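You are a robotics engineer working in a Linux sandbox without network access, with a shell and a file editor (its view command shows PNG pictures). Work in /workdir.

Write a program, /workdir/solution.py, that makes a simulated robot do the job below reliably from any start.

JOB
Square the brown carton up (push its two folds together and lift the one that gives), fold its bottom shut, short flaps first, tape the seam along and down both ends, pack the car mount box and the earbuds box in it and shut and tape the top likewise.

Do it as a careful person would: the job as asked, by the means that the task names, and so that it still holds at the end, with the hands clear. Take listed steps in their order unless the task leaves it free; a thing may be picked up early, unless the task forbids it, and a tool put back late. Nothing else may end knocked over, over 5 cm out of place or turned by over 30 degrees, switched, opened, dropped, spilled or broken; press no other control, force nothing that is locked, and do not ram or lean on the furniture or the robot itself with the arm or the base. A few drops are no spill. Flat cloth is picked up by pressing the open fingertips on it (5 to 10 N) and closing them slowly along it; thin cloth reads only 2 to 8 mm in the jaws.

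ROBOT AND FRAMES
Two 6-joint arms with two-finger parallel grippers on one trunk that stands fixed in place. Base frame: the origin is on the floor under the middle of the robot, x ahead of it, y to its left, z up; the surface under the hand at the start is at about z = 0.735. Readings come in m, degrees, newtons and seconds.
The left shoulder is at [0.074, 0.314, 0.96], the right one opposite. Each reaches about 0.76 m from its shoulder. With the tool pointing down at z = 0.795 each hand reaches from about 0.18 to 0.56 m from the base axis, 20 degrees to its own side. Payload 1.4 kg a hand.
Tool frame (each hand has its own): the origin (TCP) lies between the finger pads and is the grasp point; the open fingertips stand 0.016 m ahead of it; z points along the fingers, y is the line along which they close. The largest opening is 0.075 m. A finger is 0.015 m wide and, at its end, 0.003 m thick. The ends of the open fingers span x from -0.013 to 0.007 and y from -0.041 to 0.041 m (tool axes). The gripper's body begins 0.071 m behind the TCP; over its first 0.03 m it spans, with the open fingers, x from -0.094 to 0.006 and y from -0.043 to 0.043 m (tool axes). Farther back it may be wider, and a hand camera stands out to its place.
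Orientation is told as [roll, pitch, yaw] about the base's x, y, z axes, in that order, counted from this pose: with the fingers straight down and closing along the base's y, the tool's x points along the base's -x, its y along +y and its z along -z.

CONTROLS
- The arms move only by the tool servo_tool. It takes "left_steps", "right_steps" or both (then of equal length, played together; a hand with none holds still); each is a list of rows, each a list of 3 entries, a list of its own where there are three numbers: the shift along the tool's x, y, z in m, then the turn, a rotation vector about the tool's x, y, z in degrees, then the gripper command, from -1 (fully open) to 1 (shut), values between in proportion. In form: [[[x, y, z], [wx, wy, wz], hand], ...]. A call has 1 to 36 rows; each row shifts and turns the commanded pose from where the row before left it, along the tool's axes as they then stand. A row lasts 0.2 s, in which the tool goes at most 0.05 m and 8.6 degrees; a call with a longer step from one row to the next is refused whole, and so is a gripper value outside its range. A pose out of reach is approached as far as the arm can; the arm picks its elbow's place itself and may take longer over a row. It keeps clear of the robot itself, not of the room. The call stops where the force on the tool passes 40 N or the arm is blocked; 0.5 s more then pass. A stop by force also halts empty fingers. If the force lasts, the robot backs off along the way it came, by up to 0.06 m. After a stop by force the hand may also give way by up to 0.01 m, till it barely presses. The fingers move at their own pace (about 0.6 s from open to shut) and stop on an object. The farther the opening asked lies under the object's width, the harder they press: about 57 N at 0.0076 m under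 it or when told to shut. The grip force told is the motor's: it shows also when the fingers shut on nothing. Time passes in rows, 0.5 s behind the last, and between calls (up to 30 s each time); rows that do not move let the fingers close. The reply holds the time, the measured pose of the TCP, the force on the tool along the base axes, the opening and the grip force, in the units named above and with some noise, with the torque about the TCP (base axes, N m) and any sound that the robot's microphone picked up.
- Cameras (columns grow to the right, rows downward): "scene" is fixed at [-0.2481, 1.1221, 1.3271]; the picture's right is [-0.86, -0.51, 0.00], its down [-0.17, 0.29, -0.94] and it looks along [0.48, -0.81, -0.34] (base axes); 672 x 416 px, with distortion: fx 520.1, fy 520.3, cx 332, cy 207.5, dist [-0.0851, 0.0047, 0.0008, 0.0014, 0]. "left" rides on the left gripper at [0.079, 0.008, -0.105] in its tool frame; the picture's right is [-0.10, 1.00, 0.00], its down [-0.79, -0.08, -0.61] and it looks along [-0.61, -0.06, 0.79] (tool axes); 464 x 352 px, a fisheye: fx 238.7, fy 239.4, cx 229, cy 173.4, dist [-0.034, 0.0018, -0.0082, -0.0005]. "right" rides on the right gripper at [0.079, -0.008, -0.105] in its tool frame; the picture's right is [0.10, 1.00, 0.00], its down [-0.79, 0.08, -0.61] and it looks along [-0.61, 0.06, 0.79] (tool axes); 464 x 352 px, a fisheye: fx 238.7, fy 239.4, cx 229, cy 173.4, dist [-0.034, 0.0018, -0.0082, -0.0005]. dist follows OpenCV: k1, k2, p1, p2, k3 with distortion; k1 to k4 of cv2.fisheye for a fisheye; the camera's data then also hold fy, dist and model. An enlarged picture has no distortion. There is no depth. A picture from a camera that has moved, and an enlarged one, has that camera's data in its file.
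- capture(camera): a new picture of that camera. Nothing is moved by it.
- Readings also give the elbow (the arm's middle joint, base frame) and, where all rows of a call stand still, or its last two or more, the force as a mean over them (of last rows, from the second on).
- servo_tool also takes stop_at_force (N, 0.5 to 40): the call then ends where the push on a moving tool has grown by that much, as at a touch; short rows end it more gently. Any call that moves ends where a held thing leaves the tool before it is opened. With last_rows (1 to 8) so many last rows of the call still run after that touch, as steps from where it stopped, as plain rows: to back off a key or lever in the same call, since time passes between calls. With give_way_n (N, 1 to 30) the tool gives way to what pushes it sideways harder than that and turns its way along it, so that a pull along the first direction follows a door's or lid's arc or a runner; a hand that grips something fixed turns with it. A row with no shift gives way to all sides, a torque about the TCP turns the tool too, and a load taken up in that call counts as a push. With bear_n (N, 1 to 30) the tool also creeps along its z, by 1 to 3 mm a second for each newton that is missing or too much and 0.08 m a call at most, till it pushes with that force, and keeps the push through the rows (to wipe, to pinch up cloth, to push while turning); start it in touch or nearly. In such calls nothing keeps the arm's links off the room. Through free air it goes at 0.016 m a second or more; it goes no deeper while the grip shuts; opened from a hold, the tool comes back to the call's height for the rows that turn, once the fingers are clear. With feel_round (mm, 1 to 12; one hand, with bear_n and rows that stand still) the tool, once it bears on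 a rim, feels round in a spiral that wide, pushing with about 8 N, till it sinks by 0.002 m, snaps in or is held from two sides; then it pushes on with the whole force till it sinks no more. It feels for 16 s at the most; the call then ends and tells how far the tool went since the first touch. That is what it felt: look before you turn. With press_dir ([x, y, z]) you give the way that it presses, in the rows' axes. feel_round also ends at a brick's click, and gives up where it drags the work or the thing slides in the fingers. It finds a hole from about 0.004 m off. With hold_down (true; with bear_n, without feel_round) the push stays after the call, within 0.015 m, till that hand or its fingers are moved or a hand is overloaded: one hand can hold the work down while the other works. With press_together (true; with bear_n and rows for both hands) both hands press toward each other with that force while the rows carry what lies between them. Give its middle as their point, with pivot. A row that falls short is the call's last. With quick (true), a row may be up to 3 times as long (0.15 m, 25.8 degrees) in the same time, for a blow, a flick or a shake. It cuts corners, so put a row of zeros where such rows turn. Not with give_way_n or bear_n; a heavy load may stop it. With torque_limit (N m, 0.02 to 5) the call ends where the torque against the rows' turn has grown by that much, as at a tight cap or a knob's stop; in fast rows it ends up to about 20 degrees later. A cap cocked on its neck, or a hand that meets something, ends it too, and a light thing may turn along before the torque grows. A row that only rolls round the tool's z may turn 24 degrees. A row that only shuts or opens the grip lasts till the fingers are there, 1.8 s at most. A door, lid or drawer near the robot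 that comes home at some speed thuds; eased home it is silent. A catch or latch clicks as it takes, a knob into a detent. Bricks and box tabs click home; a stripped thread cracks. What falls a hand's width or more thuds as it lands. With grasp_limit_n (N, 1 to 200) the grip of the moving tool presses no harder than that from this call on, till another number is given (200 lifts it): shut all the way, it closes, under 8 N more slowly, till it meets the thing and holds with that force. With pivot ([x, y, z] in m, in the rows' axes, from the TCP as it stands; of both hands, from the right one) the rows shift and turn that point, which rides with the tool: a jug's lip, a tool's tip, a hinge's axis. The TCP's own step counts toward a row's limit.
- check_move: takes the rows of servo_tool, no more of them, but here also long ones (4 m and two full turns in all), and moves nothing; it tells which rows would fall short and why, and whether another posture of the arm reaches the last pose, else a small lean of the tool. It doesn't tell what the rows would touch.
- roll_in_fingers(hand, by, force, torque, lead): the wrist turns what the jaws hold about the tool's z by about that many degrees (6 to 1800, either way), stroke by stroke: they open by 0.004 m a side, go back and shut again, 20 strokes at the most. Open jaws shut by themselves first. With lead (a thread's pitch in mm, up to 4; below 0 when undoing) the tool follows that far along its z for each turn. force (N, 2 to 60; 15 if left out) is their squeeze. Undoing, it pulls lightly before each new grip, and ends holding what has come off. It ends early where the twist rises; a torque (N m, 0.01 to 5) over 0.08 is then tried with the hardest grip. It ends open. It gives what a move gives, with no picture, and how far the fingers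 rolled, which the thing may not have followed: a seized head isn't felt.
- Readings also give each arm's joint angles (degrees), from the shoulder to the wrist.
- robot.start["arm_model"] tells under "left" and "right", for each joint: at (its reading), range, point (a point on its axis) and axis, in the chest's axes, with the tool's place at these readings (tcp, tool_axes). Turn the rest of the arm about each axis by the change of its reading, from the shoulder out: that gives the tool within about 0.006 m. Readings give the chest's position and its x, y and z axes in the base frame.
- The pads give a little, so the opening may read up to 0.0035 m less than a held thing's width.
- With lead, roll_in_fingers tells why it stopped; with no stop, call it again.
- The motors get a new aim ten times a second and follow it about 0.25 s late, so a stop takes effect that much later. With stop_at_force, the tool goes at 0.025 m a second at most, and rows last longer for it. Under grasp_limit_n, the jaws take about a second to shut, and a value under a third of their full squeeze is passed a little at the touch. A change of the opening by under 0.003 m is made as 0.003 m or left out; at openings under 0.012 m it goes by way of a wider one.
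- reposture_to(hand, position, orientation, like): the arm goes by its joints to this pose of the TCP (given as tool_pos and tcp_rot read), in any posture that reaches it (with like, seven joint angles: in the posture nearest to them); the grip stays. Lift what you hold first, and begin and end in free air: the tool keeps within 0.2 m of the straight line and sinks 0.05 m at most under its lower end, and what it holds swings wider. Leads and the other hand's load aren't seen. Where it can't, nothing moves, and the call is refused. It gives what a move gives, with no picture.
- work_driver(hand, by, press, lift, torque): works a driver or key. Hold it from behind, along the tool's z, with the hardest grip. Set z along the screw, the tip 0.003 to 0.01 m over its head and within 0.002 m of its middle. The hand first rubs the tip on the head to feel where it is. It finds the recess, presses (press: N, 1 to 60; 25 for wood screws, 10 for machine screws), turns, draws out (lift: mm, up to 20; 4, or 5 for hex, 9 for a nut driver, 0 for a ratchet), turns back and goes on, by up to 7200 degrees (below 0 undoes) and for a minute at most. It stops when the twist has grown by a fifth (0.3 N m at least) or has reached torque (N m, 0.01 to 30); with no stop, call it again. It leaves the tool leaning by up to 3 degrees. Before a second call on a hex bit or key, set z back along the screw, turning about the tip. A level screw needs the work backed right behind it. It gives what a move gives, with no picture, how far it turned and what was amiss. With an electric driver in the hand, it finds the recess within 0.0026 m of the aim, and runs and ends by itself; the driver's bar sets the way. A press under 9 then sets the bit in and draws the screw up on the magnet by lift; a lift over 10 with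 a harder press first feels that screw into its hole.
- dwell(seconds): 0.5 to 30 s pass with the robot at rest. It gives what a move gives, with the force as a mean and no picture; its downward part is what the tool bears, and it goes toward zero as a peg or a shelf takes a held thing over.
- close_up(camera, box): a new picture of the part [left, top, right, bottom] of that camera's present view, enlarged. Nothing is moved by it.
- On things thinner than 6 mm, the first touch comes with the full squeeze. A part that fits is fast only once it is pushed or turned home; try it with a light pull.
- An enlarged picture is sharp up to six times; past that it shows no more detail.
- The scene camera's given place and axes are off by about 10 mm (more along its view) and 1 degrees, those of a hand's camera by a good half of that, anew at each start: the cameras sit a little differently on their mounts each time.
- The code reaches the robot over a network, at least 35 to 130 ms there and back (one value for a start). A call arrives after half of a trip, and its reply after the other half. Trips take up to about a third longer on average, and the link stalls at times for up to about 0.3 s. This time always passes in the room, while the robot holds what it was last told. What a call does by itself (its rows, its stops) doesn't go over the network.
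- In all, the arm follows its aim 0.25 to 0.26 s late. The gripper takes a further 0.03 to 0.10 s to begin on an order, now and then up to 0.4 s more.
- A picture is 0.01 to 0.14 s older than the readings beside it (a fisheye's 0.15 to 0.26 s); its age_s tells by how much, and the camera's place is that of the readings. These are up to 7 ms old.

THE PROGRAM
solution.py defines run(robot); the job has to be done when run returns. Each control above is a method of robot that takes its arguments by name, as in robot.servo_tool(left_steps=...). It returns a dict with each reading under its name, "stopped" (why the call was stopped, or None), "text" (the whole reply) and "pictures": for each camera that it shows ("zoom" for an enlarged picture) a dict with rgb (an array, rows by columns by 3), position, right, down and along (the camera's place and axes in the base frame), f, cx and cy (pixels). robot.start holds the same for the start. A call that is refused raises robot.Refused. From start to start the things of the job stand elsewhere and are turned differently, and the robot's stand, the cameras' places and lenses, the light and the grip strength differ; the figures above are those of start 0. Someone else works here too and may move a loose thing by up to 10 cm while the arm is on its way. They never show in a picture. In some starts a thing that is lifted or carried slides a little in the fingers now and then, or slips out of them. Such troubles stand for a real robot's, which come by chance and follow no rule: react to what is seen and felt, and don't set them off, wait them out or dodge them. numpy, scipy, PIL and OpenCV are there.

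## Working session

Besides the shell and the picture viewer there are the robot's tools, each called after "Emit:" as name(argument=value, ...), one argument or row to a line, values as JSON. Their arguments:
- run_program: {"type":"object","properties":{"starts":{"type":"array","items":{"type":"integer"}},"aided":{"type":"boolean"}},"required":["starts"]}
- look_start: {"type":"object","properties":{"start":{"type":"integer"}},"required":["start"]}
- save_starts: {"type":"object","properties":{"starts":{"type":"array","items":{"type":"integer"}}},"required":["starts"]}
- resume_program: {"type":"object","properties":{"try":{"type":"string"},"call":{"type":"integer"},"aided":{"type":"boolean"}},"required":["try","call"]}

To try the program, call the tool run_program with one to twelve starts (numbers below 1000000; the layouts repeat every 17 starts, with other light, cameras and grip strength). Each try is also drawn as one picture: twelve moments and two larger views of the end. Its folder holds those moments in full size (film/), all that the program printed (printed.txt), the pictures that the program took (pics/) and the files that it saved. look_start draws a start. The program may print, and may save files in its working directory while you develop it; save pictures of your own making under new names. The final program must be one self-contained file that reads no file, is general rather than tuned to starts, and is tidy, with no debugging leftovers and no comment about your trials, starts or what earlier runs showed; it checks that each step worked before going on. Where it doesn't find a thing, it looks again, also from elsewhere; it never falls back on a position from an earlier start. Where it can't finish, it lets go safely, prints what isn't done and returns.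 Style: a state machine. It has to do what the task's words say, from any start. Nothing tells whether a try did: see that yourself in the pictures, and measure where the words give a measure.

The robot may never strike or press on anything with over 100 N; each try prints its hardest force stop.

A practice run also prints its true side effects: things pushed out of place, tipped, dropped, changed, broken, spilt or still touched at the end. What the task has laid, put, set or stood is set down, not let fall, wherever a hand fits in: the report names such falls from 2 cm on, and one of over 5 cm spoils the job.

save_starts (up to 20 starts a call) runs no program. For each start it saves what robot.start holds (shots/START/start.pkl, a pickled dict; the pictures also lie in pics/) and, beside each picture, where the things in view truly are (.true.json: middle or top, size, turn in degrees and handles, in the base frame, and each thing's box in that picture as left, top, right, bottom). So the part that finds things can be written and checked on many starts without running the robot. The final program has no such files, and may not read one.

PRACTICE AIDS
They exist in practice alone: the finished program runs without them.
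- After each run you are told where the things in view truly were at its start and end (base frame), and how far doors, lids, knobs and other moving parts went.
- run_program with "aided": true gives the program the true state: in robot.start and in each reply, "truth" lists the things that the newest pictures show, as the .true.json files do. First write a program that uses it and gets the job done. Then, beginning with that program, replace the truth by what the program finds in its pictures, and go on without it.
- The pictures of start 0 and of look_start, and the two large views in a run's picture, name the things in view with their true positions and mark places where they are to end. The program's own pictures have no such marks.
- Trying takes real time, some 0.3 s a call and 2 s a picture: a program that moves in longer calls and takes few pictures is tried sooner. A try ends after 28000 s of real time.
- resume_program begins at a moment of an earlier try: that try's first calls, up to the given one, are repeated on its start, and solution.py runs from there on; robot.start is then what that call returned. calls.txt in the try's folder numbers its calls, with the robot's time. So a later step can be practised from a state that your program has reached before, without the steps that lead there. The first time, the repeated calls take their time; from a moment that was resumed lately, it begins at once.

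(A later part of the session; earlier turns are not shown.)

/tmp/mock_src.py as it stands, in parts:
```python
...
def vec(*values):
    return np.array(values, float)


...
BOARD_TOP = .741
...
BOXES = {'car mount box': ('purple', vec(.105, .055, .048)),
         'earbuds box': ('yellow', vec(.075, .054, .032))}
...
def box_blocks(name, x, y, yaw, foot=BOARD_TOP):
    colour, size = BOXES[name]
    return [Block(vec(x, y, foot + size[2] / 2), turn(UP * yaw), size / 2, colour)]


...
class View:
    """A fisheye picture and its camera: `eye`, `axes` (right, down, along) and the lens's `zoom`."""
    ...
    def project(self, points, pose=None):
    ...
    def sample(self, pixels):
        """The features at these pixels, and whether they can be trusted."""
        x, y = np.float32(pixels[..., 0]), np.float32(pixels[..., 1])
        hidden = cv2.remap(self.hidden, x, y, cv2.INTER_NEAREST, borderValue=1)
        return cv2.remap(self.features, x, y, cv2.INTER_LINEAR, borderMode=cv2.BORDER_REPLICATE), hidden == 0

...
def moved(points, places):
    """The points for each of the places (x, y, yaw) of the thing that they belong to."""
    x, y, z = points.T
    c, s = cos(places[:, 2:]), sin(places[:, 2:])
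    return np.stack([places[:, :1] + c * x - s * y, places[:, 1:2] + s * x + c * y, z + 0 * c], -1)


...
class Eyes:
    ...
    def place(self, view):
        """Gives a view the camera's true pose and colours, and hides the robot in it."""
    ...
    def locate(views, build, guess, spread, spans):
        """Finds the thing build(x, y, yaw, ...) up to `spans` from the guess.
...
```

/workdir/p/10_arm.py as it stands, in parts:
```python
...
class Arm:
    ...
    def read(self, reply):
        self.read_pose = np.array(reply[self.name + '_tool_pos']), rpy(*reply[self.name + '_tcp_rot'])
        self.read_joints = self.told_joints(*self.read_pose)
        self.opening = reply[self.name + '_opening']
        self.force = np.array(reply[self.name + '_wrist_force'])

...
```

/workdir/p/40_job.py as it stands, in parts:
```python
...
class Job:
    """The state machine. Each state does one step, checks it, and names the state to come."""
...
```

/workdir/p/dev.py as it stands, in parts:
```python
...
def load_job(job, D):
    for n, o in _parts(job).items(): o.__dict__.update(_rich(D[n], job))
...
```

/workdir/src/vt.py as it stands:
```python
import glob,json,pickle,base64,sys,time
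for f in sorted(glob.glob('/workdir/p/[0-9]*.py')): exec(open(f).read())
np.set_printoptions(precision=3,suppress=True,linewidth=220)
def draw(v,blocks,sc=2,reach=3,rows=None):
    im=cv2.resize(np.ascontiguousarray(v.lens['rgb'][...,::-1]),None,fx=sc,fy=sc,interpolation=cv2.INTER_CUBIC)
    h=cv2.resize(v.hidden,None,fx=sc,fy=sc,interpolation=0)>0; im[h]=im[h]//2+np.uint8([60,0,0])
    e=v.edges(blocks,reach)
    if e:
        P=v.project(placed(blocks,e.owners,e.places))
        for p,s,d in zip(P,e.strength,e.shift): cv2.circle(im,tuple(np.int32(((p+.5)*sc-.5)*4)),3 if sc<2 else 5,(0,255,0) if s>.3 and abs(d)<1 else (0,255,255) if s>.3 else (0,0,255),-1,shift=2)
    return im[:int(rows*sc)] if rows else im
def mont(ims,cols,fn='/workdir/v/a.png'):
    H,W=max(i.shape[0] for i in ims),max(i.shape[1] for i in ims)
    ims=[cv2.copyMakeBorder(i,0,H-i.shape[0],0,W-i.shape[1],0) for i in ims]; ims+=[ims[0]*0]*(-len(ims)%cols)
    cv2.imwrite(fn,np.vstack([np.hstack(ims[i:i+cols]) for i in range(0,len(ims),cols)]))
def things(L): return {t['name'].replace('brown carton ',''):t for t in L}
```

Emit:
run_program(
  starts=[0,3,5,10],
  aided=true,
)

```text
start 0: the program ran to its end; ended at 58 s after 45 calls; force stops 0; side effects: none; picture: runs/050_start0/film.png
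truly, at the start (base frame, m): brown carton middle [0.435, -0.01, 0.743], turned -90.0 degrees; car mount box middle [0.335, 0.272, 0.765], turned -138.0 degrees; brown carton inside top [0.39, -0.01, 0.819], turned -90.0 degrees; earbuds box middle [0.555, 0.281, 0.757], turned 176.0 degrees; red tape gun middle [0.479, -0.436, 0.77], turned 10.0 degrees; brown carton right bottom flap middle [0.35, -0.196, 0.745], turned to -0.0 degrees (shut 90.0, open 0.0); brown carton back bottom flap middle [0.346, -0.16, 0.752], turned to 0.0 degrees (shut 90.0, open 0.0); short pink lead middle [0.519, 0.688, 0.737]; brown carton back wall middle [0.435, -0.16, 0.752], turned to 178.0 degrees (shut 90.0, open 0.0); short blue lead middle [0.519, 0.773, 0.737]; narrow pink plug middle [0.602, 0.669, 0.739], turned -90.0 degrees; brown carton back top flap middle [0.524, -0.16, 0.752], turned to 0.0 degrees (shut 90.0, open 0.0); wide pink plug middle [0.601, 0.709, 0.739], turned -90.0 degrees; short white lead middle [0.519, 0.858, 0.737]; narrow blue plug middle [0.602, 0.754, 0.739], turned -90.0 degrees; wide blue plug middle [0.601, 0.794, 0.739], turned -90.0 degrees
truly, at the end (base frame, m): brown carton middle [0.435, -0.01, 0.743], turned -90.0 degrees; car mount box middle [0.335, 0.272, 0.765], turned -138.0 degrees; brown carton inside top [0.39, -0.01, 0.819], turned -90.0 degrees; earbuds box middle [0.555, 0.281, 0.757], turned 176.0 degrees; brown carton back bottom flap middle [0.346, -0.16, 0.752], turned to 0.0 degrees (shut 90.0, open 0.0); brown carton back wall middle [0.435, -0.16, 0.752], turned to 178.0 degrees (shut 90.0, open 0.0); brown carton left bottom flap middle [0.35, 0.025, 0.749], turned to 0.0 degrees (shut 90.0, open 0.0); red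 tape gun middle [0.479, -0.436, 0.77], turned 10.0 degrees; brown carton left wall middle [0.435, 0.025, 0.749], turned to 2.0 degrees (shut 90.0, open 0.0); brown carton front bottom flap middle [0.346, -0.01, 0.743], turned to 0.0 degrees (shut 90.0, open 0.0); brown carton back top flap middle [0.524, -0.16, 0.752], turned to 0.0 degrees (shut 90.0, open 0.0); brown carton left top flap middle [0.519, 0.025, 0.749], turned to 0.0 degrees (shut 90.0, open 0.0); packing board middle [0.485, -0.085, 0.738], turned -90.0 degrees; brown carton front top flap middle [0.523, -0.01, 0.743], turned to 0.0 degrees (shut 90.0, open 0.0)
truly, parts that move: brown carton right bottom flap turns from 90 (shut) to 0 (open) degrees: -0 at the start, -0 to -0 on the way, -0 at the end; brown carton back bottom flap turns from 90 (shut) to 0 (open) degrees: 0 at the start, 0 to 0 on the way, 0 at the end; brown carton back wall turns from 90 (shut) to 0 (open) degrees: 178 at the start, 178 to 178 on the way, 178 at the end; brown carton back top flap turns from 90 (shut) to 0 (open) degrees: 0 at the start, 0 to 0 on the way, 0 at the end; brown carton front top flap turns from 90 (shut) to 0 (open) degrees: 0 at the start, 0 to 0 on the way, 0 at the end; brown carton left top flap turns from 90 (shut) to 0 (open) degrees: 0 at the start, 0 to 0 on the way, 0 at the end; brown carton left wall turns from 90 (shut) to 0 (open) degrees: 2 at the start, 2 to 2 on the way, 2 at the end; brown carton front bottom flap turns from 90 (shut) to 0 (open) degrees: 0 at the start, 0 to 0 on the way, 0 at the end
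== survey t=0 call 0
  spot #17 car mount box [  0.344   0.266 -47.653] ([0.335, 0.272, 0.765], -138.0)
  spot #17 earbuds box [ 0.561  0.272 85.686] ([0.555, 0.281, 0.757], 176.0)
  spot #18 tape gun [ 0.404 -0.479 12.104] ([0.39, -0.47, 0.77], 10.0)
== make_room t=20 call 18
  spot #20 car mount box None ([0.335, 0.272, 0.765], -138.0)
  spot #22 car mount box [  0.345   0.269 -48.879] ([0.335, 0.272, 0.765], -138.0)
  spot #24 car mount box [  0.352   0.258 -49.264] ([0.335, 0.272, 0.765], -138.0)
  spot #26 car mount box None ([0.335, 0.272, 0.765], -138.0)
  spot #29 car mount box [  0.344   0.269 -48.605] ([0.335, 0.272, 0.765], -138.0)
  spot #31 car mount box [  0.351   0.258 -50.198] ([0.335, 0.272, 0.765], -138.0)
  spot #33 car mount box None ([0.335, 0.272, 0.765], -138.0)
  spot #36 car mount box [  0.345   0.269 -48.444] ([0.335, 0.272, 0.765], -138.0)
  spot #38 car mount box [  0.351   0.257 -49.424] ([0.335, 0.272, 0.765], -138.0)
  spot #40 car mount box None ([0.335, 0.272, 0.765], -138.0)
  spot #43 car mount box [  0.344   0.269 -48.859] ([0.335, 0.272, 0.765], -138.0)
  spot #45 car mount box [  0.352   0.257 -48.965] ([0.335, 0.272, 0.765], -138.0)
TROUBLE t=58 call 45 the car mount box does not stay where it is seen

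start 3: the program ran to its end; ended at 119 s after 84 calls; force stops 0; side effects: none; picture: runs/050_start3/film.png
truly, at the start (base frame, m): brown carton middle [0.328, -0.148, 0.743], turned -90.0 degrees; car mount box middle [0.257, 0.044, 0.765], turned -131.0 degrees; brown carton inside top [0.284, -0.148, 0.819], turned -90.0 degrees; earbuds box middle [0.46, 0.151, 0.757], turned 121.0 degrees; brown carton back wall middle [0.329, -0.298, 0.752], turned to 178.0 degrees (shut 90.0, open 0.0); packing board middle [0.378, -0.223, 0.738], turned -90.0 degrees; brown carton back bottom flap middle [0.24, -0.298, 0.752], turned to 0.0 degrees (shut 90.0, open 0.0); brown carton back top flap middle [0.417, -0.297, 0.752], turned to 0.0 degrees (shut 90.0, open 0.0); brown carton left wall middle [0.328, -0.113, 0.749], turned to 2.0 degrees (shut 90.0, open 0.0); brown carton front bottom flap middle [0.24, -0.148, 0.743], turned to 0.0 degrees (shut 90.0, open 0.0); brown carton front top flap middle [0.417, -0.148, 0.743], turned to 0.0 degrees (shut 90.0, open 0.0); brown carton left bottom flap middle [0.243, -0.113, 0.749], turned to 0.0 degrees (shut 90.0, open 0.0); brown carton left top flap middle [0.413, -0.112, 0.749], turned to 0.0 degrees (shut 90.0, open 0.0); short pink lead middle [0.419, 0.588, 0.737]; narrow pink plug middle [0.502, 0.569, 0.739], turned -90.0 degrees; short blue lead middle [0.419, 0.673, 0.737]
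truly, at the end (base frame, m): brown carton middle [0.433, -0.073, 0.743], turned -91.0 degrees; car mount box middle [0.237, 0.132, 0.765], turned -30.0 degrees; brown carton inside top [0.389, -0.072, 0.819], turned -91.0 degrees; earbuds box middle [0.461, 0.219, 0.757], turned 90.0 degrees; brown carton back bottom flap middle [0.342, -0.175, 0.854], turned to -0.0 degrees (shut 90.0, open 0.0); brown carton back wall middle [0.431, -0.177, 0.854], turned to 134.1 degrees (shut 90.0, open 0.0); brown carton right bottom flap middle [0.345, -0.235, 0.797], turned to 0.0 degrees (shut 90.0, open 0.0); brown carton back top flap middle [0.52, -0.18, 0.854], turned to 0.0 degrees (shut 90.0, open 0.0); brown carton left bottom flap middle [0.35, -0.012, 0.8], turned to -0.0 degrees (shut 90.0, open 0.0); brown carton right wall middle [0.429, -0.237, 0.797], turned to 45.9 degrees (shut 90.0, open 0.0); brown carton left wall middle [0.435, -0.014, 0.8], turned to 45.9 degrees (shut 90.0, open 0.0); brown carton right top flap middle [0.514, -0.239, 0.797], turned to -0.0 degrees (shut 90.0, open 0.0); packing board middle [0.379, -0.223, 0.738], turned -90.0 degrees; brown carton front bottom flap middle [0.345, -0.071, 0.743], turned to 0.1 degrees (shut 90.0, open 0.0); brown carton left top flap middle [0.52, -0.016, 0.8], turned to 0.0 degrees (shut 90.0, open 0.0); brown carton front top flap middle [0.522, -0.075, 0.743], turned to 0.1 degrees (shut 90.0, open 0.0)
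truly, parts that move: brown carton back wall turns from 90 (shut) to 0 (open) degrees: 178 at the start, 71.5 to 178 on the way, 134.1 at the end; brown carton back bottom flap turns from 90 (shut) to 0 (open) degrees: 0 at the start, 0 to 0 on the way, -0 at the end; brown carton back top flap turns from 90 (shut) to 0 (open) degrees: 0 at the start, 0 to 0 on the way, 0 at the end; brown carton left wall turns from 90 (shut) to 0 (open) degrees: 2 at the start, 2 to 108.5 on the way, 45.9 at the end; brown carton front bottom flap turns from 90 (shut) to 0 (open) degrees: 0 at the start, 0 to 0.1 on the way, 0.1 at the end; brown carton front top flap turns from 90 (shut) to 0 (open) degrees: 0 at the start, 0 to 0.1 on the way, 0.1 at the end; brown carton left bottom flap turns from 90 (shut) to 0 (open) degrees: 0 at the start, 0 to 0 on the way, -0 at the end; brown carton left top flap turns from 90 (shut) to 0 (open) degrees: 0 at the start, 0 to 0 on the way, 0 at the end
== survey t=0 call 0
  spot #17 car mount box [  0.254   0.044 -43.068] ([0.257, 0.044, 0.765], -131.0)
  spot #17 earbuds box [ 0.457  0.152 31.159] ([0.46, 0.151, 0.757], 121.0)
  spot #18 tape gun [ 0.284 -0.588  2.158] ([0.284, -0.607, 0.77], 10.0)
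== make_room t=20 call 18
  spot #20 car mount box [  0.263   0.036 -41.705] ([0.257, 0.044, 0.765], -131.0)
  spot #22 car mount box [  0.264   0.036 -41.57 ] ([0.257, 0.044, 0.765], -131.0)
  spot #36 earbuds box [ 0.463  0.154 32.906] ([0.46, 0.151, 0.757], 121.0)
  spot #38 earbuds box [ 0.46   0.153 30.959] ([0.46, 0.151, 0.757], 121.0)
== place_flat t=72 call 50
  see #53 q=0.96 (0.325 -0.225 yaw -90 sh 2 ly (0, 0, 0, 0)) 0.1s TRUE [ 0.329 -0.223  0.747] yaw -90 top [1.   0.   0.01] wall 2 {}
  see #63 q=0.94 (0.424 -0.148 yaw -91 sh 2 ly (0, 0, 0, 0)) 0.1s TRUE [ 0.428 -0.148  0.747] yaw -91 top [ 1.   -0.02  0.01] wall 2 {}
== square t=90 call 63
== ease_creases t=111 call 75
  see #78 q=0.39 (0.431 -0.150 yaw -92 sh 63 ly (0, 0, 0, 0)) 0.5s TRUE [ 0.432 -0.125  0.799] yaw -91 top [ 1.   -0.03 -0.  ] wall 46 {}
  see #81 q=0.40 (0.439 -0.109 yaw -90 sh 62 ly (0, 0, 0, 0)) 0.5s TRUE [ 0.432 -0.125  0.799] yaw -91 top [ 1.   -0.03 -0.  ] wall 46 {}
  see #84 q=0.45 (0.428 -0.129 yaw -92 sh 52 ly (0, 0, 0, 0)) 0.6s TRUE [ 0.432 -0.125  0.799] yaw -91 top [ 1.   -0.03 -0.  ] wall 46 {}
TROUBLE t=118 call 84 the carton is not seen as it should stand

start 5: the program ran to its end; ended at 75 s after 60 calls; force stops 0; side effects: none; picture: runs/050_start5/film.png
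truly, at the start (base frame, m): brown carton middle [0.491, -0.187, 0.743], turned -61.0 degrees; car mount box middle [0.366, 0.139, 0.765], turned -159.0 degrees; brown carton inside top [0.453, -0.209, 0.819], turned -61.0 degrees; earbuds box middle [0.404, 0.02, 0.757], turned 107.0 degrees; brown carton left bottom flap middle [0.4, -0.198, 0.749], turned to 0.0 degrees (shut 90.0, open 0.0); brown carton front bottom flap middle [0.414, -0.231, 0.743], turned to 0.0 degrees (shut 90.0, open 0.0); brown carton back bottom flap middle [0.488, -0.361, 0.752], turned to 0.0 degrees (shut 90.0, open 0.0); brown carton left wall middle [0.474, -0.156, 0.749], turned to 2.0 degrees (shut 90.0, open 0.0); brown carton right bottom flap middle [0.508, -0.39, 0.745], turned to -0.0 degrees (shut 90.0, open 0.0); packing board middle [0.536, -0.216, 0.738], turned -91.0 degrees; brown carton back wall middle [0.565, -0.317, 0.752], turned to 178.0 degrees (shut 90.0, open 0.0); brown carton left top flap middle [0.548, -0.115, 0.749], turned to 0.0 degrees (shut 90.0, open 0.0); brown carton front top flap middle [0.569, -0.143, 0.743], turned to 0.0 degrees (shut 90.0, open 0.0); short pink lead middle [0.569, 0.588, 0.737]; brown carton back top flap middle [0.642, -0.274, 0.752], turned to 0.0 degrees (shut 90.0, open 0.0); red tape gun middle [0.525, -0.566, 0.77], turned 9.0 degrees
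truly, at the end (base frame, m): brown carton middle [0.491, -0.187, 0.743], turned -61.0 degrees; car mount box middle [0.392, 0.219, 0.765], turned -90.0 degrees; brown carton inside top [0.453, -0.209, 0.819], turned -61.0 degrees; earbuds box middle [0.404, 0.02, 0.757], turned 107.0 degrees; brown carton left wall middle [0.474, -0.156, 0.749], turned to 2.0 degrees (shut 90.0, open 0.0); brown carton left bottom flap middle [0.4, -0.198, 0.749], turned to 0.0 degrees (shut 90.0, open 0.0); brown carton left top flap middle [0.548, -0.115, 0.749], turned to 0.0 degrees (shut 90.0, open 0.0); brown carton front bottom flap middle [0.414, -0.231, 0.743], turned to 0.0 degrees (shut 90.0, open 0.0); brown carton back bottom flap middle [0.488, -0.361, 0.752], turned to 0.0 degrees (shut 90.0, open 0.0); brown carton front top flap middle [0.569, -0.143, 0.743], turned to 0.0 degrees (shut 90.0, open 0.0); brown carton right bottom flap middle [0.508, -0.39, 0.745], turned to -0.0 degrees (shut 90.0, open 0.0); packing board middle [0.536, -0.216, 0.738], turned -91.0 degrees; brown carton back wall middle [0.565, -0.317, 0.752], turned to 178.0 degrees (shut 90.0, open 0.0); brown carton back top flap middle [0.642, -0.274, 0.752], turned to 0.0 degrees (shut 90.0, open 0.0); red tape gun middle [0.525, -0.566, 0.77], turned 9.0 degrees
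truly, parts that move: brown carton left bottom flap turns from 90 (shut) to 0 (open) degrees: 0 at the start, 0 to 0 on the way, 0 at the end; brown carton front bottom flap turns from 90 (shut) to 0 (open) degrees: 0 at the start, 0 to 0 on the way, 0 at the end; brown carton back bottom flap turns from 90 (shut) to 0 (open) degrees: 0 at the start, 0 to 0 on the way, 0 at the end; brown carton left wall turns from 90 (shut) to 0 (open) degrees: 2 at the start, 2 to 2 on the way, 2 at the end; brown carton right bottom flap turns from 90 (shut) to 0 (open) degrees: -0 at the start, -0 to -0 on the way, -0 at the end; brown carton back wall turns from 90 (shut) to 0 (open) degrees: 178 at the start, 178 to 178 on the way, 178 at the end; brown carton left top flap turns from 90 (shut) to 0 (open) degrees: 0 at the start, 0 to 0 on the way, 0 at the end; brown carton front top flap turns from 90 (shut) to 0 (open) degrees: 0 at the start, 0 to 0 on the way, 0 at the end
== survey t=0 call 0
  spot #17 car mount box [  0.355   0.14  -69.3  ] ([0.366, 0.139, 0.765], -159.0)
  spot #17 earbuds box [ 0.393  0.02  17.315] ([0.404, 0.02, 0.757], 107.0)
  spot #18 tape gun [ 0.437 -0.604 12.843] ([0.435, -0.598, 0.77], 9.0)
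== make_room t=19 call 18
  spot #20 car mount box [  0.357   0.144 -68.954] ([0.366, 0.139, 0.765], -159.0)
  spot #22 car mount box [  0.355   0.141 -68.921] ([0.366, 0.139, 0.765], -159.0)
  spot #36 earbuds box [ 0.394  0.02  18.188] ([0.404, 0.02, 0.757], 107.0)
  spot #38 earbuds box None ([0.404, 0.02, 0.757], 107.0)
  spot #41 earbuds box [ 0.393  0.016 20.   ] ([0.404, 0.02, 0.757], 107.0)
  spot #43 earbuds box [ 0.397  0.018 19.005] ([0.404, 0.02, 0.757], 107.0)
  spot #45 earbuds box None ([0.404, 0.02, 0.757], 107.0)
  spot #48 earbuds box [ 0.393  0.016 16.369] ([0.404, 0.02, 0.757], 107.0)
  spot #50 earbuds box [ 0.395  0.018 19.184] ([0.404, 0.02, 0.757], 107.0)
  spot #52 earbuds box None ([0.404, 0.02, 0.757], 107.0)
  spot #55 earbuds box [ 0.393  0.018 16.585] ([0.404, 0.02, 0.757], 107.0)
  spot #57 earbuds box [ 0.398  0.016 17.988] ([0.404, 0.02, 0.757], 107.0)
  spot #59 earbuds box None ([0.404, 0.02, 0.757], 107.0)
TROUBLE t=75 call 60 the earbuds box does not stay where it is seen

start 10: the program ran to its end; ended at 191 s after 123 calls; force stops 0; side effects: none; picture: runs/050_start10/film.png
truly, at the start (base frame, m): brown carton middle [0.321, -0.188, 0.743], turned -11.0 degrees; car mount box middle [0.289, 0.134, 0.765], turned -74.0 degrees; brown carton inside top [0.312, -0.231, 0.819], turned -11.0 degrees; earbuds box middle [0.412, 0.028, 0.757], turned -9.0 degrees; brown carton left bottom flap middle [0.27, -0.264, 0.749], turned to 0.0 degrees (shut 90.0, open 0.0); brown carton front bottom flap middle [0.304, -0.275, 0.743], turned to 0.0 degrees (shut 90.0, open 0.0); brown carton left wall middle [0.286, -0.181, 0.749], turned to 2.0 degrees (shut 90.0, open 0.0); packing board middle [0.381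, -0.247, 0.738], turned -90.0 degrees; brown carton left top flap middle [0.302, -0.098, 0.749], turned to 0.0 degrees (shut 90.0, open 0.0); brown carton back bottom flap middle [0.451, -0.303, 0.752], turned to 0.0 degrees (shut 90.0, open 0.0); brown carton front top flap middle [0.337, -0.1, 0.743], turned to 0.0 degrees (shut 90.0, open 0.0); brown carton back wall middle [0.468, -0.216, 0.752], turned to 178.0 degrees (shut 90.0, open 0.0); short pink lead middle [0.419, 0.538, 0.737]; brown carton back top flap middle [0.485, -0.129, 0.752], turned to 0.0 degrees (shut 90.0, open 0.0); brown carton right top flap middle [0.518, -0.139, 0.745], turned to -0.0 degrees (shut 90.0, open 0.0); narrow pink plug middle [0.502, 0.519, 0.739], turned -90.0 degrees
truly, at the end (base frame, m): brown carton middle [0.449, -0.064, 0.743], turned -90.0 degrees; car mount box middle [0.243, 0.135, 0.765], turned -30.0 degrees; brown carton inside top [0.404, -0.064, 0.819], turned -90.0 degrees; earbuds box middle [0.404, 0.277, 0.751], turned 89.0 degrees; brown carton back bottom flap middle [0.36, -0.167, 0.856], turned to 0.4 degrees (shut 90.0, open 0.0); brown carton back wall middle [0.449, -0.166, 0.856], turned to 133.2 degrees (shut 90.0, open 0.0); brown carton right bottom flap middle [0.365, -0.227, 0.798], turned to -0.0 degrees (shut 90.0, open 0.0); brown carton back top flap middle [0.538, -0.166, 0.856], turned to -0.0 degrees (shut 90.0, open 0.0); brown carton right wall middle [0.45, -0.227, 0.798], turned to 46.8 degrees (shut 90.0, open 0.0); brown carton left bottom flap middle [0.363, -0.004, 0.801], turned to -0.0 degrees (shut 90.0, open 0.0); brown carton left wall middle [0.448, -0.004, 0.801], turned to 46.8 degrees (shut 90.0, open 0.0); brown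 carton front bottom flap middle [0.36, -0.064, 0.743], turned to 1.0 degrees (shut 90.0, open 0.0); brown carton right top flap middle [0.535, -0.226, 0.798], turned to 0.0 degrees (shut 90.0, open 0.0); packing board middle [0.381, -0.247, 0.738], turned -90.0 degrees; brown carton left top flap middle [0.533, -0.003, 0.801], turned to 0.2 degrees (shut 90.0, open 0.0)
truly, parts that move: brown carton left bottom flap turns from 90 (shut) to 0 (open) degrees: 0 at the start, 0 to 0 on the way, -0 at the end; brown carton front bottom flap turns from 90 (shut) to 0 (open) degrees: 0 at the start, 0 to 1 on the way, 1 at the end; brown carton left wall turns from 90 (shut) to 0 (open) degrees: 2 at the start, 2 to 115.6 on the way, 46.8 at the end; brown carton left top flap turns from 90 (shut) to 0 (open) degrees: 0 at the start, 0 to 0.5 on the way, 0.2 at the end; brown carton back bottom flap turns from 90 (shut) to 0 (open) degrees: 0 at the start, 0 to 0.6 on the way, 0.4 at the end; brown carton front top flap turns from 90 (shut) to 0 (open) degrees: 0 at the start, 0 to 0.4 on the way, 0.4 at the end; brown carton back wall turns from 90 (shut) to 0 (open) degrees: 178 at the start, 64.4 to 178 on the way, 133.2 at the end; brown carton back top flap turns from 90 (shut) to 0 (open) degrees: 0 at the start, 0 to 0 on the way, -0 at the end
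== survey t=0 call 0
  spot #17 car mount box [ 0.283  0.134 15.955] ([0.289, 0.134, 0.765], -74.0)
  spot #17 earbuds box [ 0.405  0.028 82.304] ([0.412, 0.028, 0.757], -9.0)
  spot #18 tape gun [ 0.285 -0.61   1.136] ([0.285, -0.631, 0.77], 10.0)
== make_room t=19 call 18
  spot #20 car mount box [ 0.294  0.14  15.99 ] ([0.289, 0.134, 0.765], -74.0)
  spot #22 car mount box [ 0.285  0.136 15.823] ([0.289, 0.134, 0.765], -74.0)
  spot #36 earbuds box [ 0.411  0.027 89.224] ([0.412, 0.028, 0.757], -9.0)
  spot #38 earbuds box [ 0.407  0.028 81.356] ([0.412, 0.028, 0.757], -9.0)
== place_flat t=74 call 50
  see #53 q=0.91 (0.386 -0.204 yaw -11 sh 2 ly (0, 0, 0, 0)) 0.1s no truth
  see #64 q=0.96 (0.397 -0.181 yaw -44 sh 2 ly (0, 0, 0, 0)) 0.1s TRUE [ 0.403 -0.181  0.748] yaw -45 top [ 0.71  0.71 -0.  ] wall 2 {}
  see #72 q=0.95 (0.401 -0.148 yaw -83 sh 2 ly (0, 0, 0, 0)) 0.1s TRUE [ 0.409 -0.148  0.748] yaw -83 top [0.99 0.12 0.01] wall 2 {}
  see #82 q=0.94 (0.417 -0.143 yaw -88 sh 2 ly (0, 0, 0, 0)) 0.1s TRUE [ 0.425 -0.144  0.747] yaw -88 top [1.   0.03 0.01] wall 2 {}
  see #92 q=0.94 (0.437 -0.136 yaw -90 sh 2 ly (0, 0, 0, 0)) 0.1s TRUE [ 0.445 -0.136  0.747] yaw -90 top [ 1.   -0.    0.01] wall 2 {}
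== square t=130 call 92
== ease_creases t=152 call 105
  see #108 q=0.87 (0.445 -0.111 yaw -89 sh 51 ly (0, 0, 0, 0)) 0.4s TRUE [ 0.45  -0.113  0.803] yaw -89 top [1.   0.01 0.  ] wall 52 {'fb': 1}
  see #116 q=0.40 (0.444 -0.133 yaw -89 sh 90 ly (0, 0, 0, 0)) 0.3s TRUE [ 0.449 -0.115  0.799] yaw -90 top [ 1.    0.01 -0.  ] wall 47 {'fb': 1}
  see #119 q=0.11 (0.462 -0.077 yaw -91 sh 87 ly (0, 0, 0, 0)) 0.3s TRUE [ 0.449 -0.115  0.799] yaw -90 top [ 1.    0.01 -0.  ] wall 47 {'fb': 1}
  see #123 q=0.27 (0.444 -0.127 yaw -88 sh 87 ly (0, 0, 0, 0)) 0.3s TRUE [ 0.449 -0.115  0.8  ] yaw -90 top [1.   0.01 0.  ] wall 47 {'fb': 1}
TROUBLE t=190 call 123 the carton is not seen as it should stand
```

```bash
cd /workdir; for r in runs/050*; do echo "#### $r"; cut -c1-230 $r/printed.txt; done
```

```text
#### runs/050_start0
== survey t=0 call 0
  spot #17 car mount box [  0.344   0.266 -47.653] ([0.335, 0.272, 0.765], -138.0)
  spot #17 earbuds box [ 0.561  0.272 85.686] ([0.555, 0.281, 0.757], 176.0)
  spot #18 tape gun [ 0.404 -0.479 12.104] ([0.39, -0.47, 0.77], 10.0)
== make_room t=20 call 18
  spot #20 car mount box None ([0.335, 0.272, 0.765], -138.0)
  spot #22 car mount box [  0.345   0.269 -48.879] ([0.335, 0.272, 0.765], -138.0)
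  spot #24 car mount box [  0.352   0.258 -49.264] ([0.335, 0.272, 0.765], -138.0)
  spot #26 car mount box None ([0.335, 0.272, 0.765], -138.0)
  spot #29 car mount box [  0.344   0.269 -48.605] ([0.335, 0.272, 0.765], -138.0)
  spot #31 car mount box [  0.351   0.258 -50.198] ([0.335, 0.272, 0.765], -138.0)
  spot #33 car mount box None ([0.335, 0.272, 0.765], -138.0)
  spot #36 car mount box [  0.345   0.269 -48.444] ([0.335, 0.272, 0.765], -138.0)
  spot #38 car mount box [  0.351   0.257 -49.424] ([0.335, 0.272, 0.765], -138.0)
  spot #40 car mount box None ([0.335, 0.272, 0.765], -138.0)
  spot #43 car mount box [  0.344   0.269 -48.859] ([0.335, 0.272, 0.765], -138.0)
  spot #45 car mount box [  0.352   0.257 -48.965] ([0.335, 0.272, 0.765], -138.0)
TROUBLE t=58 call 45 the car mount box does not stay where it is seen
#### runs/050_start10
== survey t=0 call 0
  spot #17 car mount box [ 0.283  0.134 15.955] ([0.289, 0.134, 0.765], -74.0)
  spot #17 earbuds box [ 0.405  0.028 82.304] ([0.412, 0.028, 0.757], -9.0)
  spot #18 tape gun [ 0.285 -0.61   1.136] ([0.285, -0.631, 0.77], 10.0)
== make_room t=19 call 18
  spot #20 car mount box [ 0.294  0.14  15.99 ] ([0.289, 0.134, 0.765], -74.0)
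  spot #22 car mount box [ 0.285  0.136 15.823] ([0.289, 0.134, 0.765], -74.0)
  spot #36 earbuds box [ 0.411  0.027 89.224] ([0.412, 0.028, 0.757], -9.0)
  spot #38 earbuds box [ 0.407  0.028 81.356] ([0.412, 0.028, 0.757], -9.0)
== place_flat t=74 call 50
  see #53 q=0.91 (0.386 -0.204 yaw -11 sh 2 ly (0, 0, 0, 0)) 0.1s no truth
  see #64 q=0.96 (0.397 -0.181 yaw -44 sh 2 ly (0, 0, 0, 0)) 0.1s TRUE [ 0.403 -0.181  0.748] yaw -45 top [ 0.71  0.71 -0.  ] wall 2 {}
  see #72 q=0.95 (0.401 -0.148 yaw -83 sh 2 ly (0, 0, 0, 0)) 0.1s TRUE [ 0.409 -0.148  0.748] yaw -83 top [0.99 0.12 0.01] wall 2 {}
  see #82 q=0.94 (0.417 -0.143 yaw -88 sh 2 ly (0, 0, 0, 0)) 0.1s TRUE [ 0.425 -0.144  0.747] yaw -88 top [1.   0.03 0.01] wall 2 {}
  see #92 q=0.94 (0.437 -0.136 yaw -90 sh 2 ly (0, 0, 0, 0)) 0.1s TRUE [ 0.445 -0.136  0.747] yaw -90 top [ 1.   -0.    0.01] wall 2 {}
== square t=130 call 92
== ease_creases t=152 call 105
  see #108 q=0.87 (0.445 -0.111 yaw -89 sh 51 ly (0, 0, 0, 0)) 0.4s TRUE [ 0.45  -0.113  0.803] yaw -89 top [1.   0.01 0.  ] wall 52 {'fb': 1}
  see #116 q=0.40 (0.444 -0.133 yaw -89 sh 90 ly (0, 0, 0, 0)) 0.3s TRUE [ 0.449 -0.115  0.799] yaw -90 top [ 1.    0.01 -0.  ] wall 47 {'fb': 1}
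  see #119 q=0.11 (0.462 -0.077 yaw -91 sh 87 ly (0, 0, 0, 0)) 0.3s TRUE [ 0.449 -0.115  0.799] yaw -90 top [ 1.    0.01 -0.  ] wall 47 {'fb': 1}
  see #123 q=0.27 (0.444 -0.127 yaw -88 sh 87 ly (0, 0, 0, 0)) 0.3s TRUE [ 0.449 -0.115  0.8  ] yaw -90 top [1.   0.01 0.  ] wall 47 {'fb': 1}
TROUBLE t=190 call 123 the carton is not seen as it should stand
#### runs/050_start3
== survey t=0 call 0
  spot #17 car mount box [  0.254   0.044 -43.068] ([0.257, 0.044, 0.765], -131.0)
  spot #17 earbuds box [ 0.457  0.152 31.159] ([0.46, 0.151, 0.757], 121.0)
  spot #18 tape gun [ 0.284 -0.588  2.158] ([0.284, -0.607, 0.77], 10.0)
== make_room t=20 call 18
  spot #20 car mount box [  0.263   0.036 -41.705] ([0.257, 0.044, 0.765], -131.0)
  spot #22 car mount box [  0.264   0.036 -41.57 ] ([0.257, 0.044, 0.765], -131.0)
  spot #36 earbuds box [ 0.463  0.154 32.906] ([0.46, 0.151, 0.757], 121.0)
  spot #38 earbuds box [ 0.46   0.153 30.959] ([0.46, 0.151, 0.757], 121.0)
== place_flat t=72 call 50
  see #53 q=0.96 (0.325 -0.225 yaw -90 sh 2 ly (0, 0, 0, 0)) 0.1s TRUE [ 0.329 -0.223  0.747] yaw -90 top [1.   0.   0.01] wall 2 {}
  see #63 q=0.94 (0.424 -0.148 yaw -91 sh 2 ly (0, 0, 0, 0)) 0.1s TRUE [ 0.428 -0.148  0.747] yaw -91 top [ 1.   -0.02  0.01] wall 2 {}
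== square t=90 call 63
== ease_creases t=111 call 75
  see #78 q=0.39 (0.431 -0.150 yaw -92 sh 63 ly (0, 0, 0, 0)) 0.5s TRUE [ 0.432 -0.125  0.799] yaw -91 top [ 1.   -0.03 -0.  ] wall 46 {}
  see #81 q=0.40 (0.439 -0.109 yaw -90 sh 62 ly (0, 0, 0, 0)) 0.5s TRUE [ 0.432 -0.125  0.799] yaw -91 top [ 1.   -0.03 -0.  ] wall 46 {}
  see #84 q=0.45 (0.428 -0.129 yaw -92 sh 52 ly (0, 0, 0, 0)) 0.6s TRUE [ 0.432 -0.125  0.799] yaw -91 top [ 1.   -0.03 -0.  ] wall 46 {}
TROUBLE t=118 call 84 the carton is not seen as it should stand
#### runs/050_start5
== survey t=0 call 0
  spot #17 car mount box [  0.355   0.14  -69.3  ] ([0.366, 0.139, 0.765], -159.0)
  spot #17 earbuds box [ 0.393  0.02  17.315] ([0.404, 0.02, 0.757], 107.0)
  spot #18 tape gun [ 0.437 -0.604 12.843] ([0.435, -0.598, 0.77], 9.0)
== make_room t=19 call 18
  spot #20 car mount box [  0.357   0.144 -68.954] ([0.366, 0.139, 0.765], -159.0)
  spot #22 car mount box [  0.355   0.141 -68.921] ([0.366, 0.139, 0.765], -159.0)
  spot #36 earbuds box [ 0.394  0.02  18.188] ([0.404, 0.02, 0.757], 107.0)
  spot #38 earbuds box None ([0.404, 0.02, 0.757], 107.0)
  spot #41 earbuds box [ 0.393  0.016 20.   ] ([0.404, 0.02, 0.757], 107.0)
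  spot #43 earbuds box [ 0.397  0.018 19.005] ([0.404, 0.02, 0.757], 107.0)
  spot #45 earbuds box None ([0.404, 0.02, 0.757], 107.0)
  spot #48 earbuds box [ 0.393  0.016 16.369] ([0.404, 0.02, 0.757], 107.0)
  spot #50 earbuds box [ 0.395  0.018 19.184] ([0.404, 0.02, 0.757], 107.0)
  spot #52 earbuds box None ([0.404, 0.02, 0.757], 107.0)
  spot #55 earbuds box [ 0.393  0.018 16.585] ([0.404, 0.02, 0.757], 107.0)
  spot #57 earbuds box [ 0.398  0.016 17.988] ([0.404, 0.02, 0.757], 107.0)
  spot #59 earbuds box None ([0.404, 0.02, 0.757], 107.0)
TROUBLE t=75 call 60 the earbuds box does not stay where it is seen
```

```bash
cd /workdir; cat >> src/vt.py <<'E'
import types,os
exec(open('/workdir/p/dev.py').read())
def load(run,call=1e9):
    """Job as it stood at the last state entry before this call, and {call: View}"""
    d=glob.glob(f'/workdir/runs/{run}*')[0]; L=pickle.load(open(d+'/states.pkl','rb')); S=[s for s in L if s['call']<=call and s['call']>0]; S=S[-1] if S else L[0]
    st=pickle.load(open('/workdir/shots/0/start.pkl','rb')); job=Job(types.SimpleNamespace(start=st)); load_job(job,S['job']); V={}
    for s in pickle.load(open(d+'/shots.pkl','rb')):
        v=View({**s['lens'],'rgb':cv2.imdecode(s['png'],1)}); v.arm=getattr(job,s['arm']); v.joints={getattr(job,k):q for k,q in s['joints'].items()}; v.openings={getattr(job,k):q for k,q in s['openings'].items()}
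        v.truth=things(s['truth'] or []); v.call=s['call']; V[s['call']]=job.eyes.place(v)
    return job,V
E
cat > /tmp/t.py <<'E'
exec(open('/workdir/src/vt.py').read())
ims=[]
for run,calls,name in (('050_start0',(20,24,26),'car mount box'),('050_start5',(36,38,22),'earbuds box')):
    job,V=load(run)
    for c in calls:
        if c==22: name='car mount box'
        v=V[c];p=job.places[name] if c!=22 else vec(.355,.14,-69.3)
        if run=='050_start0': p=vec(.344,.266,-47.7)
        x,q=job.eyes.locate([v],lambda *x:box_blocks(name,*x),p,[],(.12,.12,40));print(c,x,q,v.eye)
        ims.append(draw(v,box_blocks(name,*x),1.15,rows=290))
mont(ims,3)
E
python3 /tmp/t.py
```

```text
20 [  0.355   0.256 -48.42 ] 0.45 [0.298 0.326 1.003]
24 [  0.353   0.257 -49.123] 0.4166666666666667 [0.299 0.329 1.002]
26 [  0.343   0.267 -49.415] 0.627906976744186 [0.306 0.319 0.946]
36 [ 0.394  0.02  18.188] 0.6382978723404256 [ 0.226 -0.019  0.936]
38 [ 0.395  0.02  17.702] 0.391304347826087 [ 0.252 -0.012  0.885]
22 [  0.369   0.107 -68.987] 0.6271186440677966 [0.329 0.257 0.932]
```

View /workdir/v/a.png

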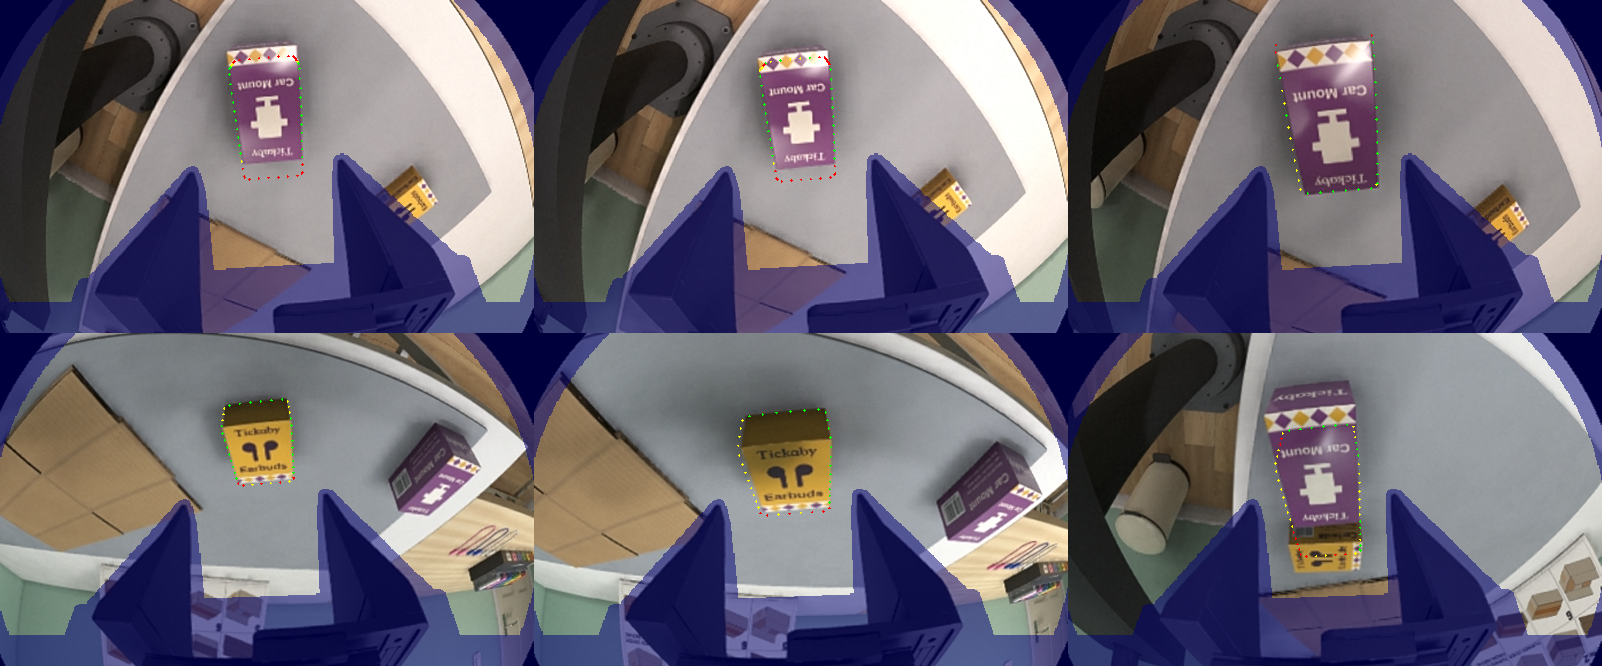

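```bash
cd /workdir; cat > /tmp/t.py <<'E'
exec(open('/workdir/src/vt.py').read())
for run,c,name,p in (('050_start0',26,'car mount box',(.343,.267,-49.4)),('050_start5',38,'earbuds box',(.395,.02,17.7)),('050_start5',22,'car mount box',(.355,.141,-69)),('050_start3',22,'car mount box',(.26,.04,-41.6)),('050_start10',22,'car mount box',(.285,.136,16)),('050_start10',38,'earbuds box',(.407,.028,81.4)),('050_start3',38,'earbuds box',(.46,.153,31))):
    job,V=load(run);v=V[c];s=BOXES[name][1]
    g=np.stack(np.meshgrid(np.linspace(-.7,.7,281)*s[0],np.linspace(-.7,.7,141)*s[1]),-1);P=np.dstack([g,0*g[...,0]+BOARD_TOP+s[2]])
    P=moved(P.reshape(-1,3),np.array([p]))[0];px=np.float32(v.project(P)).reshape(141,281,2)
    im=cv2.remap(v.lens['rgb'],px[...,0],px[...,1],cv2.INTER_CUBIC)[...,::-1].copy();f=v.sample(px)[0]
    print(name,np.median(np.r_[f[26:36,80:200].reshape(-1,3),f[105:115,80:200].reshape(-1,3)],0),'board',np.median(f[:8].reshape(-1,3),0))
    cv2.rectangle(im,(40,20),(240,120),(0,255,0),1);globals().setdefault('ims',[]).append(cv2.resize(im,None,fx=1.4,fy=1.4))
mont(ims,4)
E
python3 /tmp/t.py
```

```text
car mount box [0.39  0.368 5.551] board [0.333 0.336 5.751]
earbuds box [0.482 0.154 6.034] board [0.334 0.333 6.199]
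car mount box [0.386 0.363 5.648] board [0.334 0.335 5.921]
car mount box [0.397 0.368 5.507] board [0.335 0.333 5.497]
car mount box [0.383 0.358 5.979] board [0.329 0.336 5.667]
earbuds box [0.494 0.139 5.96 ] board [0.332 0.333 5.8  ]
earbuds box [0.484 0.15  5.939] board [0.335 0.331 5.972]
```

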